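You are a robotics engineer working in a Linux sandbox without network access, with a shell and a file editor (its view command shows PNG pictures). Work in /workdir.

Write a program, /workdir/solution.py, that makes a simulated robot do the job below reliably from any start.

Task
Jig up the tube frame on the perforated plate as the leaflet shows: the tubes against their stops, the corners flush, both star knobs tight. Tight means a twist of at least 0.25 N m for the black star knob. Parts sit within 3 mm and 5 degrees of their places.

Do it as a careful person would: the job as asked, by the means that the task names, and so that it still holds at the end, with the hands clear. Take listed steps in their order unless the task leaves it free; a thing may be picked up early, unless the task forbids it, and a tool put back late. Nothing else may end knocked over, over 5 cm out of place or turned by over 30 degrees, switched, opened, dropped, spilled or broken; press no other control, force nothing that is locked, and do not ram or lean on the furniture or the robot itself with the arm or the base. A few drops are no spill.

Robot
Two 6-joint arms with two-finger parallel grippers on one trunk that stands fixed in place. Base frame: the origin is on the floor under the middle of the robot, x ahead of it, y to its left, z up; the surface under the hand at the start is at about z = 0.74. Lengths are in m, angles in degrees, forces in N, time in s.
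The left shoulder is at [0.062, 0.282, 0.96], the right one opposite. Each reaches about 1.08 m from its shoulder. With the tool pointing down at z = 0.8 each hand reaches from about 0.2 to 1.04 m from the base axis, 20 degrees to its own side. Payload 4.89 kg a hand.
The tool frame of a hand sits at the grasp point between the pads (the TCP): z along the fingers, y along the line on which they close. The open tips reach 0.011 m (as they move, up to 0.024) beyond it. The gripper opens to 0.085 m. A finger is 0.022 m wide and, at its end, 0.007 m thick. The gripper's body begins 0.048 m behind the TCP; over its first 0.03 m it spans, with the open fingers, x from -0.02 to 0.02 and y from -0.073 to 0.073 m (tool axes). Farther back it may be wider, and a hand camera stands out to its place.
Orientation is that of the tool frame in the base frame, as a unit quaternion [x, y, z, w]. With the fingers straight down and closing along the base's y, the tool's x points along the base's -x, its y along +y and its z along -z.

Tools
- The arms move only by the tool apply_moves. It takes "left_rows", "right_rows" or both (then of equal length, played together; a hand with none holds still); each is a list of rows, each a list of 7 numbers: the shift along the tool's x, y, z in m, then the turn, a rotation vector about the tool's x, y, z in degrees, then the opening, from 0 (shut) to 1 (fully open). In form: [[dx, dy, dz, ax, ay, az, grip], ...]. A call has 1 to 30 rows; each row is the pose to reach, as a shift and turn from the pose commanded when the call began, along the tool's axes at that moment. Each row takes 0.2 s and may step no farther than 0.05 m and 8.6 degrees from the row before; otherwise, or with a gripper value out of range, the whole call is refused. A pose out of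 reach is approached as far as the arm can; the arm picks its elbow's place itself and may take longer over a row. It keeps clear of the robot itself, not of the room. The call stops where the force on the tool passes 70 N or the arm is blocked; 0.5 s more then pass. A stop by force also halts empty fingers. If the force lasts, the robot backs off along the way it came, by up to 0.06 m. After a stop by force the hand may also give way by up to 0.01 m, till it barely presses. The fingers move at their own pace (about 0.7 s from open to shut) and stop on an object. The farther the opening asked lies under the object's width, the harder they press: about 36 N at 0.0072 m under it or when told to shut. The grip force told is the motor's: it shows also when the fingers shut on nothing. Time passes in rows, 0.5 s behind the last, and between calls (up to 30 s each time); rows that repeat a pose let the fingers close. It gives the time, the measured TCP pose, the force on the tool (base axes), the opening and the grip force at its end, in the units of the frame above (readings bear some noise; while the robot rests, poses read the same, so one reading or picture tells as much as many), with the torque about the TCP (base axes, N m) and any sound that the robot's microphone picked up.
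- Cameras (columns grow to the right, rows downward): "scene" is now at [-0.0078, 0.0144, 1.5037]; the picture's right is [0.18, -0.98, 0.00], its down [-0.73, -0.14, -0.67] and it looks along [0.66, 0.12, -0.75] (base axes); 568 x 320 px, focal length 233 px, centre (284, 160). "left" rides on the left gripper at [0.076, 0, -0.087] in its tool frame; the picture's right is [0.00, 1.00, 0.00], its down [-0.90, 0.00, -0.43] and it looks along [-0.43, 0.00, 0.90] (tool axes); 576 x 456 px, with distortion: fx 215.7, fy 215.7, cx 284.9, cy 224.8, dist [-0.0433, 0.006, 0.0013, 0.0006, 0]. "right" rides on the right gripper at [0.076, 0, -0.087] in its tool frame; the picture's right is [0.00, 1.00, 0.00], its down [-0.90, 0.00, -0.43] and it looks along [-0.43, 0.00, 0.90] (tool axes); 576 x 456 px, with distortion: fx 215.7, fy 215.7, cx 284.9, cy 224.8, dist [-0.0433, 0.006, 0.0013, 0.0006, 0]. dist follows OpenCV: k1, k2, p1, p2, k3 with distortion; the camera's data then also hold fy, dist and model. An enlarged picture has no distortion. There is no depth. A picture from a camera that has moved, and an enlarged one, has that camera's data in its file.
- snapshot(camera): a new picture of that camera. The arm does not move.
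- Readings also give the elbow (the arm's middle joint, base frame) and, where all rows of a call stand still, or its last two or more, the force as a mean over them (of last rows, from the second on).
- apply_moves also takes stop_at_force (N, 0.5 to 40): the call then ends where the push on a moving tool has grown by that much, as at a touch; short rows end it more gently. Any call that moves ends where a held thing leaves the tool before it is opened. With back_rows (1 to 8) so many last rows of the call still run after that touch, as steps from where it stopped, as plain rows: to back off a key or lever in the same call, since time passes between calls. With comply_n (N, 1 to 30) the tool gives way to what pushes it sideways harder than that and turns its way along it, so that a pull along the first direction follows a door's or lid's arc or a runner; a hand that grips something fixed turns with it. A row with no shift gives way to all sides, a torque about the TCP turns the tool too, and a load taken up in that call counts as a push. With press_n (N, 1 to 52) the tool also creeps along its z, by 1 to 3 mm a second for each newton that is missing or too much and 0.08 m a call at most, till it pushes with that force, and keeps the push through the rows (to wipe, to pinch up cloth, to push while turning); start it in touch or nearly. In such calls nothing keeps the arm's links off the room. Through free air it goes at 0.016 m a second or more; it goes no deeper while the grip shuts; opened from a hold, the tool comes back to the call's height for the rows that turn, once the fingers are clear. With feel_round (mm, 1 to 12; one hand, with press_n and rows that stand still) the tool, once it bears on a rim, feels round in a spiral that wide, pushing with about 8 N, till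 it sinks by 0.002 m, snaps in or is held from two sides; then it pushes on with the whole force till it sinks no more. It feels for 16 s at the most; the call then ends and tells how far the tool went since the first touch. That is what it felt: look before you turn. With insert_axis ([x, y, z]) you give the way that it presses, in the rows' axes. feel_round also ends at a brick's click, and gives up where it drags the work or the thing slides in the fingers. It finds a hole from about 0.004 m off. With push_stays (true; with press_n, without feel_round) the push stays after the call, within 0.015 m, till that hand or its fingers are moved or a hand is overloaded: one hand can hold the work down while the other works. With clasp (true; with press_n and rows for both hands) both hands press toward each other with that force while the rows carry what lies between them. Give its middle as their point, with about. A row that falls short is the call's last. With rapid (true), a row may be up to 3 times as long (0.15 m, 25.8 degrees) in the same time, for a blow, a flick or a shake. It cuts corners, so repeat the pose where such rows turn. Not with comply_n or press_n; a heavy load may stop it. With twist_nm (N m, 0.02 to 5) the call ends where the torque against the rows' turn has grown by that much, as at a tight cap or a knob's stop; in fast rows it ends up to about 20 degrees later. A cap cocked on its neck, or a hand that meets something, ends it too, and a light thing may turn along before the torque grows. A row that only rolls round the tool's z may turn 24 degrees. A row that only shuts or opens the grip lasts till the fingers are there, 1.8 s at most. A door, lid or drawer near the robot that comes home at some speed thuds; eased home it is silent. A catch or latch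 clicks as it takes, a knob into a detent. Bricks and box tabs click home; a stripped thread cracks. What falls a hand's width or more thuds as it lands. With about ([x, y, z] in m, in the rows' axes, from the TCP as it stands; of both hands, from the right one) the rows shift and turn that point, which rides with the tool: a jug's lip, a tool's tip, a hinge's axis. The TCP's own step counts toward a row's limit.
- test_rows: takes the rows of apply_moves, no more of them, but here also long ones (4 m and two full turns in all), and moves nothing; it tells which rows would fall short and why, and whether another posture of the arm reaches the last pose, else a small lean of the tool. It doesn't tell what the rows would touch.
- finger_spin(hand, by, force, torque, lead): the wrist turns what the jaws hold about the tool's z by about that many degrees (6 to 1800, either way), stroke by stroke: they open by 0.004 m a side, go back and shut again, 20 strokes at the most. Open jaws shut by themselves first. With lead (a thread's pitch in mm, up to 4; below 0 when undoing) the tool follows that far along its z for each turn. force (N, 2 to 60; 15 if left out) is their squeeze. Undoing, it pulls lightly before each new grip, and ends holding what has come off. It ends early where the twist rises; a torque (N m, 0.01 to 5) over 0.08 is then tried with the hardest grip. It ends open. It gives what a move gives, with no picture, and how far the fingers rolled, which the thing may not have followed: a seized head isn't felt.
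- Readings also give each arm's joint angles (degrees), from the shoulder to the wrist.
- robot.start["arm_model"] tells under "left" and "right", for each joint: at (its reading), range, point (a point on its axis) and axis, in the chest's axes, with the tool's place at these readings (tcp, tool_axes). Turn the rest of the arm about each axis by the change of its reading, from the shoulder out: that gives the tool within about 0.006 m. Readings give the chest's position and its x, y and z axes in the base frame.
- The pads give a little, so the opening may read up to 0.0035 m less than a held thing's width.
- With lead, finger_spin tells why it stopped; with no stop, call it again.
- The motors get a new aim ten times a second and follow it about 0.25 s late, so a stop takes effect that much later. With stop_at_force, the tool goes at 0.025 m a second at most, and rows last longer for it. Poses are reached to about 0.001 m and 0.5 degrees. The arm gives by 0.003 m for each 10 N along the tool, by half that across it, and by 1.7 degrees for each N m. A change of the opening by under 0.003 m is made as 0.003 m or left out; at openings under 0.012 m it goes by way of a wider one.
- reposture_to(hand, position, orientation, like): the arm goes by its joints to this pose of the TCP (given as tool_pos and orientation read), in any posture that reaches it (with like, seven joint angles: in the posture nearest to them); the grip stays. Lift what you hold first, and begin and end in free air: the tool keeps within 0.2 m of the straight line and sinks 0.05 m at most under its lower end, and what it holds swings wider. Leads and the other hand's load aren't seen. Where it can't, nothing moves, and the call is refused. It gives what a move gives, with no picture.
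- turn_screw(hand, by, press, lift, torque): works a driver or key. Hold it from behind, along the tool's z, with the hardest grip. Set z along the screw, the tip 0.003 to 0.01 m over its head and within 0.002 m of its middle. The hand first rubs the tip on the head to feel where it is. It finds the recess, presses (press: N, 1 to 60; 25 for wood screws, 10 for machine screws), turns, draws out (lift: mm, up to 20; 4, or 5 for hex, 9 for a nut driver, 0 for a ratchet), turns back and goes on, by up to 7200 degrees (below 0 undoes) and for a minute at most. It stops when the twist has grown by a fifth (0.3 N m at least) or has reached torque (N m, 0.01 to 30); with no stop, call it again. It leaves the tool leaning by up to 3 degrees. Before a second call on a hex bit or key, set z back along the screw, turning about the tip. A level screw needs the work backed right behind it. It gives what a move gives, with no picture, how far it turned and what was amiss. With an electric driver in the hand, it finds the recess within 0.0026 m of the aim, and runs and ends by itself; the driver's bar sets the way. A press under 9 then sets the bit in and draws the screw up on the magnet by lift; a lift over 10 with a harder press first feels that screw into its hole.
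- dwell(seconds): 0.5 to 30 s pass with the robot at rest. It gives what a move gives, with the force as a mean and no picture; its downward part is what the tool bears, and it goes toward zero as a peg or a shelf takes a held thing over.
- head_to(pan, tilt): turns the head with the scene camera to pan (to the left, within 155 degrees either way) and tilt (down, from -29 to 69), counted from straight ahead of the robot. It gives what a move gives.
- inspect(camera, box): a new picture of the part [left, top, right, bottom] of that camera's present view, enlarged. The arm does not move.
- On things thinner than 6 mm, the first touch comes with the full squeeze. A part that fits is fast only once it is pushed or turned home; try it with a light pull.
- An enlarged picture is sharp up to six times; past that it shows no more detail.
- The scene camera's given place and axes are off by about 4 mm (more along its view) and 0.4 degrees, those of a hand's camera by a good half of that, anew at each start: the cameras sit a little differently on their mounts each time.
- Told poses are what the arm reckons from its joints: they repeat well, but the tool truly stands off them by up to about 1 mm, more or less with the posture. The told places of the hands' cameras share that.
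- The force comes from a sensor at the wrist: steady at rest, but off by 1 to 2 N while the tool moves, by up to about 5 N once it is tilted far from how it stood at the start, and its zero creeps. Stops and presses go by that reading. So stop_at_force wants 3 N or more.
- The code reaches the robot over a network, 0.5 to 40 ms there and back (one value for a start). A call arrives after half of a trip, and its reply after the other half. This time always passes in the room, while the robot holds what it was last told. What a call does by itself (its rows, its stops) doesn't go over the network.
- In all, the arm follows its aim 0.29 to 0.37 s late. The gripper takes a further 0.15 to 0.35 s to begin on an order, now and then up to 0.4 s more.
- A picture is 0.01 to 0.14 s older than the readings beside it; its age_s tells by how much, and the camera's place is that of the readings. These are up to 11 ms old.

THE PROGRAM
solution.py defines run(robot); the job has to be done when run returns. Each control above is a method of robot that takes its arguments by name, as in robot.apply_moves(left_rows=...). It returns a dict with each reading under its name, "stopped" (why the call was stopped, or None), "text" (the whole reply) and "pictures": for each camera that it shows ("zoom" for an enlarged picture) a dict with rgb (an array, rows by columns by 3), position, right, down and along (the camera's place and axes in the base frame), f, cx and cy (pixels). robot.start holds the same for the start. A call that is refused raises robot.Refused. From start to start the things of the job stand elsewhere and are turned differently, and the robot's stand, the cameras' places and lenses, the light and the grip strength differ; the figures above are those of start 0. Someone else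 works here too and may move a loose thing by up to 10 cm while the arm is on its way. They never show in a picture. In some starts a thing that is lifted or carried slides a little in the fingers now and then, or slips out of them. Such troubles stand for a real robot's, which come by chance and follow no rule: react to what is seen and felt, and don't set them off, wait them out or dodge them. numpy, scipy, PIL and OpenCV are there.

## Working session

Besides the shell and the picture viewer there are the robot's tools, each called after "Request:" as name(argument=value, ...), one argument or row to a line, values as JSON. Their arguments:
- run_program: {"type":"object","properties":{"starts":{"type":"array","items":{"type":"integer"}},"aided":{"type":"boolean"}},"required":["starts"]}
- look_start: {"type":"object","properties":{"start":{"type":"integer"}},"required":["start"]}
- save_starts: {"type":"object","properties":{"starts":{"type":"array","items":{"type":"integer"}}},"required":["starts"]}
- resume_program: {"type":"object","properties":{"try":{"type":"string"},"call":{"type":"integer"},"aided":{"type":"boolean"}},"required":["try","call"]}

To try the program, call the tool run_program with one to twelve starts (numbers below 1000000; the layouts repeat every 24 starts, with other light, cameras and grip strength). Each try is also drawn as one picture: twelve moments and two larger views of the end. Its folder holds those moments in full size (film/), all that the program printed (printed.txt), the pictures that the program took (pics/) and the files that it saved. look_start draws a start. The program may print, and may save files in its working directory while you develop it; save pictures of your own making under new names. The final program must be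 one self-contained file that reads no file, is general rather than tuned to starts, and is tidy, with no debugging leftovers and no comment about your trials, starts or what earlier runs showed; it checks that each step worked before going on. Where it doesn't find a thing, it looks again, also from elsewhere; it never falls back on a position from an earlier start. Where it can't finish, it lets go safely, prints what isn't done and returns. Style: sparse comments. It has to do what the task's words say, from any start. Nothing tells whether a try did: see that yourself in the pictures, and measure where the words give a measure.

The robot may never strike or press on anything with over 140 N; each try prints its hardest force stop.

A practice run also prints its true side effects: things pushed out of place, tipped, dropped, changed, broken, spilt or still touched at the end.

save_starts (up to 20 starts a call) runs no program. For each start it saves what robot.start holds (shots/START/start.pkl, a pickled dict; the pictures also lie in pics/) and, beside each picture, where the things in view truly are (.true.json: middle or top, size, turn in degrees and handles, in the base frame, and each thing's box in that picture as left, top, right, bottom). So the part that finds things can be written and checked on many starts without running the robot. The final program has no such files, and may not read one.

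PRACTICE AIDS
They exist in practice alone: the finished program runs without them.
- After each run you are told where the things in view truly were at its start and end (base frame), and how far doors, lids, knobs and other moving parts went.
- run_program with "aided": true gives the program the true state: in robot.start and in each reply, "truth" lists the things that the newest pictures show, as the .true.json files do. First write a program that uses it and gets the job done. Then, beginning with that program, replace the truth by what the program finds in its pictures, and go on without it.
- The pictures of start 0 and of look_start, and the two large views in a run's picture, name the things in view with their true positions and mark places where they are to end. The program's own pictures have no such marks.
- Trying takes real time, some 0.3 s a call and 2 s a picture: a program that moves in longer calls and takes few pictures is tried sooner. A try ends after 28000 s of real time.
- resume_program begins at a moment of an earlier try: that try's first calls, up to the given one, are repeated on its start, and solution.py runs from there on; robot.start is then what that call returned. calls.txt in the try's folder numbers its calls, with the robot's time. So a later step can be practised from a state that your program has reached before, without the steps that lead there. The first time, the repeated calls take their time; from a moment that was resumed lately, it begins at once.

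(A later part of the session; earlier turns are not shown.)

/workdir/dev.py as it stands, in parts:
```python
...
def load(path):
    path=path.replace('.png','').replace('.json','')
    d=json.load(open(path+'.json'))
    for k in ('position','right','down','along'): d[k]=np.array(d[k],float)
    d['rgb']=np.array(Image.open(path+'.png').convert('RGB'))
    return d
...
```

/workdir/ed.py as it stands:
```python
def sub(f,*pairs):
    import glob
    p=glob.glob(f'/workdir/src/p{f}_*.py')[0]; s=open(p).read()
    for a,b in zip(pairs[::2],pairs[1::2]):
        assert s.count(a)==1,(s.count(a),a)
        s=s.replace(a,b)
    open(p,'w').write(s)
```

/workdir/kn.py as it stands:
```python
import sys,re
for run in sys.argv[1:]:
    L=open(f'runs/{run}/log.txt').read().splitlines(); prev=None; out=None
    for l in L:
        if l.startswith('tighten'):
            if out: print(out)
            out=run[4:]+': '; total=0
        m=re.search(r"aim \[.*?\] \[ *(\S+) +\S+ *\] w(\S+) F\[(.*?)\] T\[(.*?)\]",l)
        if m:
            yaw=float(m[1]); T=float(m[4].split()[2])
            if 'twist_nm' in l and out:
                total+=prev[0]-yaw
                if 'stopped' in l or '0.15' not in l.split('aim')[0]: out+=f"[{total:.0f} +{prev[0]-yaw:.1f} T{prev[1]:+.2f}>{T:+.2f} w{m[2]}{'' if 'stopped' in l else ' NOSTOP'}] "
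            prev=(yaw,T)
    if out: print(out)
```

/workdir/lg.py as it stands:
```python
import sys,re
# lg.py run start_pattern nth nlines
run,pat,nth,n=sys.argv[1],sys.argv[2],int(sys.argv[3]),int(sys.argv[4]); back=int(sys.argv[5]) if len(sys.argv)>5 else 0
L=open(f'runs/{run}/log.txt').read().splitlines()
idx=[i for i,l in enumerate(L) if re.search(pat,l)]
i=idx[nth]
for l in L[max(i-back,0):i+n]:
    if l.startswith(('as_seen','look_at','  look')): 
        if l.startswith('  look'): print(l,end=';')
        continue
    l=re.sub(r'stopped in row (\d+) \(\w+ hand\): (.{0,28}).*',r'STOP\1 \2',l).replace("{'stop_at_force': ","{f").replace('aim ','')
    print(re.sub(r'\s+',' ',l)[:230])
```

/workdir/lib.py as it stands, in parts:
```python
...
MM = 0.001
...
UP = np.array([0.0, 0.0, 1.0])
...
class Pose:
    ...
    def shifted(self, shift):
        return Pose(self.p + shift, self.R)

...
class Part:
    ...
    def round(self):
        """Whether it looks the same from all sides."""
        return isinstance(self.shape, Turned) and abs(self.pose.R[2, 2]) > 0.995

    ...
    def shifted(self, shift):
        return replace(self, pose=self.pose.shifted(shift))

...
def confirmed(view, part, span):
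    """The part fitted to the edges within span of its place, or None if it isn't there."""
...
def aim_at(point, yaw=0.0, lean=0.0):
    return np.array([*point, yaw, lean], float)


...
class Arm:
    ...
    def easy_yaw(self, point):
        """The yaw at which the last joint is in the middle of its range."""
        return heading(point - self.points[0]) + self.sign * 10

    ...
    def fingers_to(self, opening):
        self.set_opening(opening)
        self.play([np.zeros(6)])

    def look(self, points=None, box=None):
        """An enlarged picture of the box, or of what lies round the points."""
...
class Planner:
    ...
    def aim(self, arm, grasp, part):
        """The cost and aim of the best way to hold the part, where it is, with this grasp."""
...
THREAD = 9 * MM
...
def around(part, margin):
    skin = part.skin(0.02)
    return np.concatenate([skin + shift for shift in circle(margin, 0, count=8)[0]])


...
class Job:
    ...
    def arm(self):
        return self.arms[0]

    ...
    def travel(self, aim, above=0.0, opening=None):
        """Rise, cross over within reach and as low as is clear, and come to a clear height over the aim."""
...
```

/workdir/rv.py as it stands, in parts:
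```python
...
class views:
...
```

View /workdir/v/ends.png

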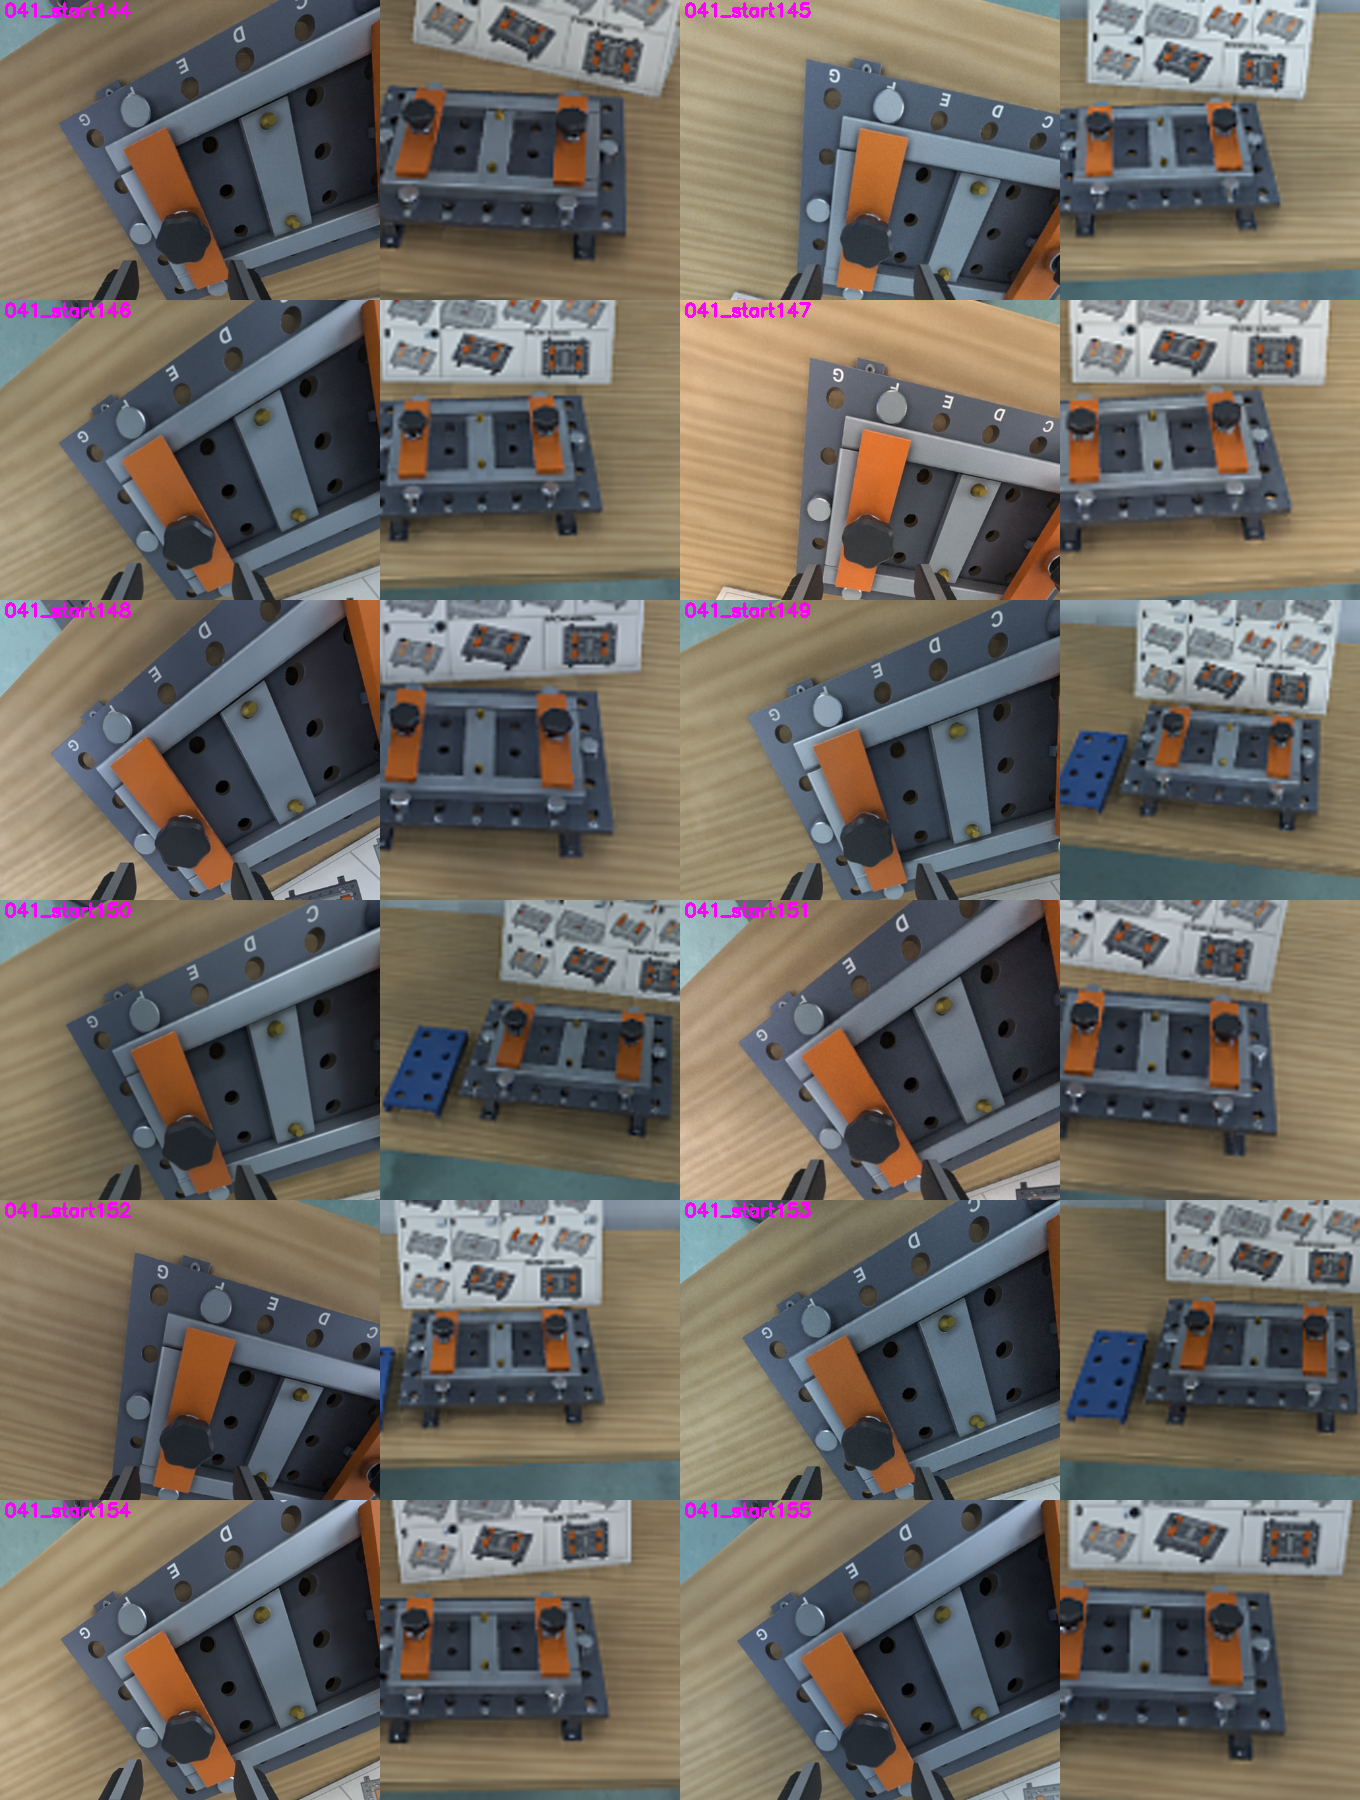

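```bash
cd /workdir && bash -c 'python kn.py 039_start{60,7,9,13,18,42}' | cut -c1-220 | head -30; md5sum solution.py
```

```text
start60: [2169 +68.7 T-0.02>-0.18 w43.5] [2183 +13.7 T+0.00>-0.25 w43.5] [2191 +8.1 T-0.13>-0.39 w43.5] 
start60: [2170 +70.9 T-0.02>-0.18 w43.9] [2186 +16.1 T-0.03>-0.23 w43.2] [2188 +1.8 T+0.00>-0.38 w43.5] 
start7: [2172 +70.9 T+0.04>-0.19 w43.2] [2182 +10.2 T+0.01>-0.32 w43.9] [2198 +16.3 T-0.07>-0.43 w43.6] 
start7: [2176 +75.2 T-0.02>-0.23 w43.2] [2182 +6.0 T+0.04>-0.26 w43.6] [2196 +14.5 T-0.09>-0.41 w43.6] 
start9: [2168 +67.3 T-0.01>-0.18 w43.7] [2181 +12.9 T-0.01>-0.27 w43.7] [2190 +9.7 T+0.02>-0.29 w43.9] 
start9: [2165 +65.3 T-0.01>-0.14 w43.2] [2184 +18.3 T-0.02>-0.23 w43.9] [2186 +2.0 T+0.00>-0.35 w43.9] 
start13: [2169 +69.9 T+0.00>-0.17 w44.0] [2182 +12.8 T-0.02>-0.25 w43.2] [2202 +20.3 T-0.02>-0.29 w44.0] 
start13: [2172 +72.1 T-0.03>-0.14 w43.6] [2188 +16.6 T-0.03>-0.27 w43.2] [2191 +3.0 T+0.11>-0.29 w43.6] 
start18: [2171 +69.8 T+0.00>-0.17 w43.6] [2184 +13.1 T-0.04>-0.30 w43.9] [2192 +8.4 T+0.16>-0.23 w43.9] 
start18: [2170 +69.7 T+0.00>-0.19 w43.9] [2183 +12.6 T-0.01>-0.28 w43.9] [2185 +2.5 T+0.03>-0.33 w43.2] 
start42: [2170 +70.1 T-0.04>-0.19 w43.6] [2182 +12.2 T-0.02>-0.18 w44.0] [2190 +8.2 T+0.20>-0.33 w43.6] 
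start42: [2173 +73.3 T-0.03>-0.23 w44.0] [2187 +14.0 T-0.04>-0.39 w43.6] [2197 +9.8 T+0.12>-0.34 w44.0] 
8ffd3c18dc36eb03a0d2362fbda6b309  solution.py
```

```bash
cd /workdir && cat kn.py; python kn.py $(ls runs | grep -E "^0(29|3[0-9])_" | while read r; do [ -f runs/$r/log.txt ] && echo $r; done) > v/kn.txt; wc -l v/kn.txt; python - <<'E'
import re,numpy as np
M=[];A=[]
for l in open('/workdir/v/kn.txt'):
    s=re.findall(r'\[(\d+) ([+-][\d.]+) T([+-][\d.]+)>([+-][\d.]+)',l)
    if len(s)<3: print('short',l.strip()); continue
    s=np.array(s,float); M.append(-s[:,3].min()); A.append(s[-1,0]-s[-3,0])
    if M[-1]<.28: print(l.strip())
print(len(M),np.percentile(M,[0,5,25,50,75,100]),np.percentile(A,[0,5,25,50,75,100]))
E
grep -n "twist_nm': 0.38" -A1 runs/039_start13/log.txt | cut -c1-420 | head -8; cat x_t.py | head -60
```

```text
import sys,re
for run in sys.argv[1:]:
    L=open(f'runs/{run}/log.txt').read().splitlines(); prev=None; out=None
    for l in L:
        if l.startswith('tighten'):
            if out: print(out)
            out=run[4:]+': '; total=0
        m=re.search(r"aim \[.*?\] \[ *(\S+) +\S+ *\] w(\S+) F\[(.*?)\] T\[(.*?)\]",l)
        if m:
            yaw=float(m[1]); T=float(m[4].split()[2])
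            if 'twist_nm' in l and out:
                total+=prev[0]-yaw
                if 'stopped' in l or '0.15' not in l.split('aim')[0]: out+=f"[{total:.0f} +{prev[0]-yaw:.1f} T{prev[1]:+.2f}>{T:+.2f} w{m[2]}{'' if 'stopped' in l else ' NOSTOP'}] "
            prev=(yaw,T)
    if out: print(out)
81 v/kn.txt
start97: [2171 +69.3 T+0.00>-0.14 w43.5] [2184 +13.4 T+0.02>-0.22 w43.3] [2186 +2.0 T+0.11>-0.17 w44.0]
start97: [2170 +69.7 T+0.00>-0.17 w43.5] [2182 +11.3 T+0.01>-0.18 w43.5] [2184 +2.1 T+0.13>-0.07 w43.5]
start99: [2169 +68.7 T+0.02>-0.17 w43.2] [2181 +11.7 T+0.01>-0.21 w43.6] [2183 +1.7 T+0.08>-0.23 w43.9]
start121: [2172 +71.1 T-0.01>-0.21 w43.6] [2184 +11.8 T-0.02>-0.18 w43.2] [2186 +2.0 T+0.08>-0.24 w43.6]
start14: [2171 +71.2 T-0.02>-0.17 w43.6] [2185 +14.1 T-0.04>-0.23 w43.9] [2192 +6.7 T-0.13>-0.05 w43.6]
start4: [2169 +67.8 T-0.01>-0.17 w44.1] [2182 +13.0 T-0.05>-0.24 w43.7] [2184 +2.3 T-0.15>-0.19 w44.1]
start38: [2168 +70.1 T+0.03>-0.11 w44.1] [2183 +14.3 T+0.01>-0.25 w44.1] [2192 +9.5 T+0.17>+0.00 w43.7]
start47: [2176 +76.0 T+0.01>-0.23 w44.1] [2183 +6.9 T+0.06>-0.16 w44.1] [2193 +9.9 T-0.17>-0.25 w43.5]
81 [0.18 0.24 0.3  0.35 0.37 0.49] [ 9. 13. 16. 19. 23. 54.]
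1121:  t1182.9 l n14 {'twist_nm': 0.38} aim [0.7449 0.2499 0.8631] [124.1  -0.3] w43.2 F[-1.3 -0.7  1.5] T[ 0.15  0.04 -0.25] stopped in row 6 (left hand): the torque grew by the amount asked; the commanded pose is now the measured one 
1122-      ["left joints allow a turn about the tool's z of: [300.0, -40.0]", 'stopped in row 6 (left hand): the torque grew by the amount asked; the commanded pose is now the measured one']
--
1127:  t1192.0 l n14 {'twist_nm': 0.38} aim [0.7456 0.2495 0.8633] [152.1   0.3] w44.0 F[1.5 0.4 0.2] T[ 0.06  0.04 -0.29] stopped in row 8 (left hand): the torque grew by the amount asked; the commanded pose is now the measured one 
1128-      ["left joints allow a turn about the tool's z of: [330.0, -20.0]", 'stopped in row 8 (left hand): the torque grew by the amount asked; the commanded pose is now the measured one']
--
1279:  t1388.7 l n14 {'twist_nm': 0.38} aim [0.7448 0.0504 0.8629] [103.6  -0.1] w43.2 F[-0.3 -0.5  1.3] T[ 0.01  0.04 -0.27] stopped in row 7 (left hand): the torque grew by the amount asked; the commanded pose is now the measured one 
1280-      ["left joints allow a turn about the tool's z of: [290.0, -50.0]", 'stopped in row 7 (left hand): the torque grew by the amount asked; the commanded pose is now the measured one']


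def run(robot):
    np.set_printoptions(precision=1, suppress=True, linewidth=200)
    job = Job(robot); job.find_bench(); job.survey()
    B = job.bench
    tubes = sorted((p for p in B.loose if p.kind == "long tube"), key=lambda p: -p.middle[1])
    pick = lambda k, n=0: [p for p in B.loose if p.kind == k][n]
    lying = [p for p in B.loose if p.tilt == 90]
    for part, press, way, opening in [(tubes[0], 12, [0, -.02, 0], 0), (tubes[0], 25, [0, -.01, 0], 0), (pick("cross plate"), 10, [0, -.03, 0], 0), (pick("ring"), 6, [-.03, 0, 0], 0), (pick("bar"), 12, [0, .03, 0], 0), (pick("knob"), 6, [-.03, 0, 0], 0)] + [(p, 6, p.pose.R[:, 2] * .03, 0) for p in lying[:1]]:
        try:
            top = part.skin()[:, 2].max()
            for arm in job.arms:
                aim = aim_at([*part.middle[:2], top + tip_reach(0)], 90 * arm.sign if "tube" in part.kind else arm.easy_yaw(part.middle), 0)
                if arm.reaches(aim, raised(aim, .1)): break
            else: print("skip", part.kind); continue
            job.use(arm); job.travel(aim, hover(part), 0.001); job.look_at(part); before = part.pose
            aim[:2] = part.middle[:2]
            job.travel(aim); print(part.kind, job.feel(raised(aim, -.004), 5), (arm.aim - aim)[:3] * 1e3, arm.opening)
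            n = 10; d = arm.tool.R.T @ np.array(way)
            arm.play(np.zeros((4, 6)), press_n=press); print("  pressed", arm.force, (arm.aim - aim)[:3] * 1e3)
            r = arm.play([np.r_[d * (k + 1) / n, 0, 0, 0] for k in range(n)], press_n=press); print("  dragged", arm.force, (arm.aim - aim)[:3] * 1e3, r["stopped"])
            job.travel(arm.aim, hover(part), 0.04)
            v = arm.look(around(part, .06))
            for share in (1, .5, 0):
                seen = confirmed(v, replace(part, pose=before.shifted(np.array(way) * share)), 8 * MM)
                if seen: print("  moved", (seen.middle - part.middle) * 1e3, seen.pose.yaw - before.yaw); part.pose = seen.pose; break
        except Surprise as e: print(e)
```

```bash
cd /workdir && python - <<'E'
import pickle
for r in ('039_start18','039_start42'):
    D=pickle.load(open(f'runs/{r}/views.pkl','rb'))
    for d in D[-6:]:
        T=d['truth'] or []
        print(d['n'],len(T),[t for t in T if 'knob' in str(t.get('name',t))][:2])
print(T[:1])
E
python lg.py 039_start18 "^tighten" 0 60 | tail -22
```

```text
149 16 []
150 16 []
151 16 []
152 16 []
153 16 []
154 16 []
146 16 []
147 16 []
148 16 []
149 16 []
150 16 []
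151 16 []
[{'name': 'silver stop', 'centre': [0.795, 0.05, 0.784], 'size': [0.025, 0.025, 0.04], 'yaw': 19.0, 'tilt': 0, 'foot_top_z': [0.764, 0.804]}]
 t1050.7 l n17 {'twist_nm': 0.15} [0.6951 0.2498 0.8649] [-155.2 -0.2] w43.6 F[2.8 1.5 0.2] T[0.34 0.11 0.04] 
 ["left joints allow a turn about the tool's z of: [20.0, -320.0]"]
 t1051.9 l n1 [0.6943 0.2496 0.8646] [-155. -0.1] w56.4 F[ 0.7 -0.3 0.3] T[ 0.02 0.13 -0.02] 
 t1055.3 l n14 [0.6942 0.2494 0.8644] [145.3 -0.3] w56.4 F[0.5 0. 0.7] T[-0.02 0.09 -0.01] 
 t1056.5 l n3 {f8} [0.6943 0.2494 0.8644] [145.2 -0. ] w56.4 F[ 0.1 -0.8 0.2] T[0.09 0.03 0. ] 
 t1058.6 l n1 [0.695 0.2494 0.8652] [145.3 0. ] w43.9 F[2.8 2.8 0.2] T[ 0.04 0.07 -0.04] 
 t1062.6 l n17 {'twist_nm': 0.15} [0.6952 0.2498 0.8636] [-155.2 -0.2] w43.9 F[2.7 3.3 0. ] T[-0.06 -0.09 0.04] 
 ["left joints allow a turn about the tool's z of: [20.0, -320.0]"]
 t1064.2 l n1 [0.6952 0.2498 0.8636] [-155.3 -0.2] w56.4 F[-0.3 -0.5 0.3] T[ 0.06 -0.01 -0.01] 
 t1067.7 l n14 [0.695 0.2486 0.8639] [145.4 0.2] w56.4 F[ 0.5 -0.6 0. ] T[ 0.08 0.09 -0.01] 
 t1068.9 l n3 {f8} [0.694 0.2496 0.863 ] [145.3 -0.1] w56.4 F[ 0.5 -0.3 -0.9] T[0.01 0.09 0. ] 
 t1070.7 l n1 [0.6943 0.2499 0.8632] [145.3 -0.1] w43.6 F[ 0.4 3.2 -0.4] T[-0.05 0.14 0. ] 
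 t1072.3 l n17 {'twist_nm': 0.15} [0.6949 0.2501 0.8628] [75.5 0. ] w43.6 F[ 0.1 -0.4 0.9] T[ 0.03 -0.01 -0.17] STOP6 the torque grew by the amoun
 ["left joints allow a turn about the tool's z of: [250.0, -90.0]", 'STOP6 the torque grew by the amoun
 t1073.7 l n1 [0.6948 0.2501 0.8628] [76.4 0. ] w56.4 F[ 0.5 -0.5 0.6] T[0.06 0.1 0. ] 
 t1075.2 l n3 [0.6949 0.2502 0.8628] [136.2 0. ] w56.4 F[ 0.5 -0.7 -0.2] T[ 0.08 0.08 -0.01] 
 t1076.4 l n3 {f8} [0.6942 0.2489 0.8629] [136.2 0. ] w56.4 F[ 0. -0.8 0.5] T[ 0.1 0.02 -0.01] 
 t1078.2 l n1 [0.6949 0.2496 0.8636] [136.2 -0.3] w43.9 F[ 2.7 -0.3 0.2] T[ 0.1 -0.05 -0.04] 
 t1081.0 l n14 {'twist_nm': 0.38} [0.6948 0.2497 0.8636] [123.1 -0.2] w43.9 F[ 1.8 -0.4 0.2] T[ 0.06 0.17 -0.3 ] STOP6 the torque grew by the amoun
 ["left joints allow a turn about the tool's z of: [300.0, -40.0]", 'STOP6 the torque grew by the amoun
 t1082.2 l n1 [0.6948 0.2497 0.8635] [123.6 -0.2] w56.4 F[ 0.9 -1.2 0. ] T[ 0.15 0.15 -0.01] 
 t1083.5 l n3 [0.6946 0.251 0.8634] [172.3 -0.4] w56.4 F[ 0.4 -0.8 -0.1] T[ 0.1 0.08 -0.01] 
```

```bash
cd /workdir && cp solution.py v/solution_041.py && python - <<'E'
from ed import sub
sub(4,"        count = int(np.ceil(abs(angle) / step))\n","        count = max(int(np.ceil(abs(angle) / step)), 1)\n")
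sub(6,'''        arm = self.arm
        start = aim_at(top, arm.easy_yaw(top) + 150)
        self.travel(aim_at(top, arm.easy_yaw(top)), 0.05, opening)
''','''        arm, easy = self.arm, self.arm.easy_yaw(top)
        start = aim_at(top, easy + 150)
        self.travel(aim_at(top, easy), 0.05, opening)
''','''            arm.roll(arm.aim[3] - start[3] if not snug else -60)
''','''            # A snug knob can't turn to suit the fingers, so they move on by whole lobes.
            arm.roll(60 * round((arm.aim[3] - easy) / 60) if snug else arm.aim[3] - start[3])
''','''twist_nm=0.38)["stopped"]''','''twist_nm=0.38 + max(float(arm.torque[2]), 0))["stopped"]''')
E
cat > x_knob.py <<'E'


# ======== development: the knob's angle after each snug stroke, and a probe of how tight it ended
_run4 = run
def run(robot):
    tighten, roll, fingers = Job.tighten, Arm.roll, Arm.fingers_to
    S = dict(knob=None, snug=False)
    def spin(arm):
        k = S["knob"].shifted(-UP * THREAD); k = k.shifted([*(arm.aim[:2] - k.pose.p[:2]), 0])
        seen = confirmed(arm.look(around(k, 0.02)), k, 3 * MM)
        return f"knob {seen.pose.yaw % 60:.1f} (m{seen.merit:.2f}) hand {arm.aim[3] % 60:.1f}" if seen else "knob ?"
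    def _roll(self, angle, *a, **o):
        y, t = self.aim[3], self.torque[2]; r = roll(self, angle, *a, **o)
        if S["knob"] and "twist_nm" in o and (r["stopped"] or angle < 100):
            S["snug"] = True; print(f"  stroke +{y - self.aim[3]:.1f} T{t:+.2f}>{self.torque[2]:+.2f} {'' if r['stopped'] else 'NOSTOP'}", end=" ")
        return r
    def _fingers(self, opening):
        fingers(self, opening)
        if S["knob"] and S["snug"] and opening: S["snug"] = False; print(spin(self))
    def _tighten(self, knob):
        S["knob"] = knob; print("tighten"); tighten(self, knob); arm = self.arm; S["snug"] = False
        if len(self.tight) == 2:
            arm.fingers_to(0); y = arm.aim[3]; out = []
            roll(arm, 40, step=1, twist_nm=0.25 + max(float(arm.torque[2]), 0))
            print(f"  probe to 0.25: +{y - arm.aim[3]:.1f}", end=" "); fingers(arm, 0.056); print(spin(arm))
        S["knob"] = None
    Job.tighten, Arm.roll, Arm.fingers_to = _tighten, _roll, _fingers
    _run4(robot)
E
cat src/p[0-9]_*.py > lib.py; cat lib.py x_debug.py x_knob.py > solution.py; python -c "import solution"; awk 'length>120' lib.py; sed -n '/def tighten/,/def done/p' src/p6_job.py
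```

```text
    def tighten(self, knob):
        """Screw the knob down in strokes, till it bears a slow twist from a fresh grip."""
        width, _, lowest = np.array(GRIPS["knob"]) * MM
        opening, top = width + 12 * MM, knob.pose.p + UP * (lowest + tip_reach(width))
        self.use_for(knob)
        arm, easy = self.arm, self.arm.easy_yaw(top)
        start = aim_at(top, easy + 150)
        self.travel(aim_at(top, easy), 0.05, opening)
        start[:2] = self.as_seen(arm.look(box=WIDE), knob).pose.p[:2]
        turned, snug = 0.0, 0
        for _ in range(18):
            # A snug knob can't turn to suit the fingers, so they move on by whole lobes.
            arm.roll(60 * round((arm.aim[3] - easy) / 60) if snug else arm.aim[3] - start[3])
            aim = raised(start, -min(turned / 360 * THREAD_PITCH, THREAD))
            aim[3] = arm.aim[3]
            self.feel(aim)
            arm.fingers_to(0)
            if abs(arm.opening - width) > 4 * MM:
                arm.fingers_to(opening)
                self.bench.placed.remove(knob)
                raise Surprise("a knob is not on its stud")
            before = arm.aim[3]
            if snug:
                stopped = arm.roll(40, step=3, twist_nm=0.38 + max(float(arm.torque[2]), 0))["stopped"]
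            else:
                stopped = arm.roll(300, sink=THREAD_PITCH * 300 / 360, step=18, twist_nm=0.15)["stopped"]
            turned += before - arm.aim[3]
            snug = snug + 1 if stopped or abs(arm.torque[2]) > 0.3 else 0
            arm.fingers_to(opening)
            if snug == 3:
                self.tight.append(knob)
                return
        raise Unfinished("a knob would not get tight")

    def done(self, goal):
```

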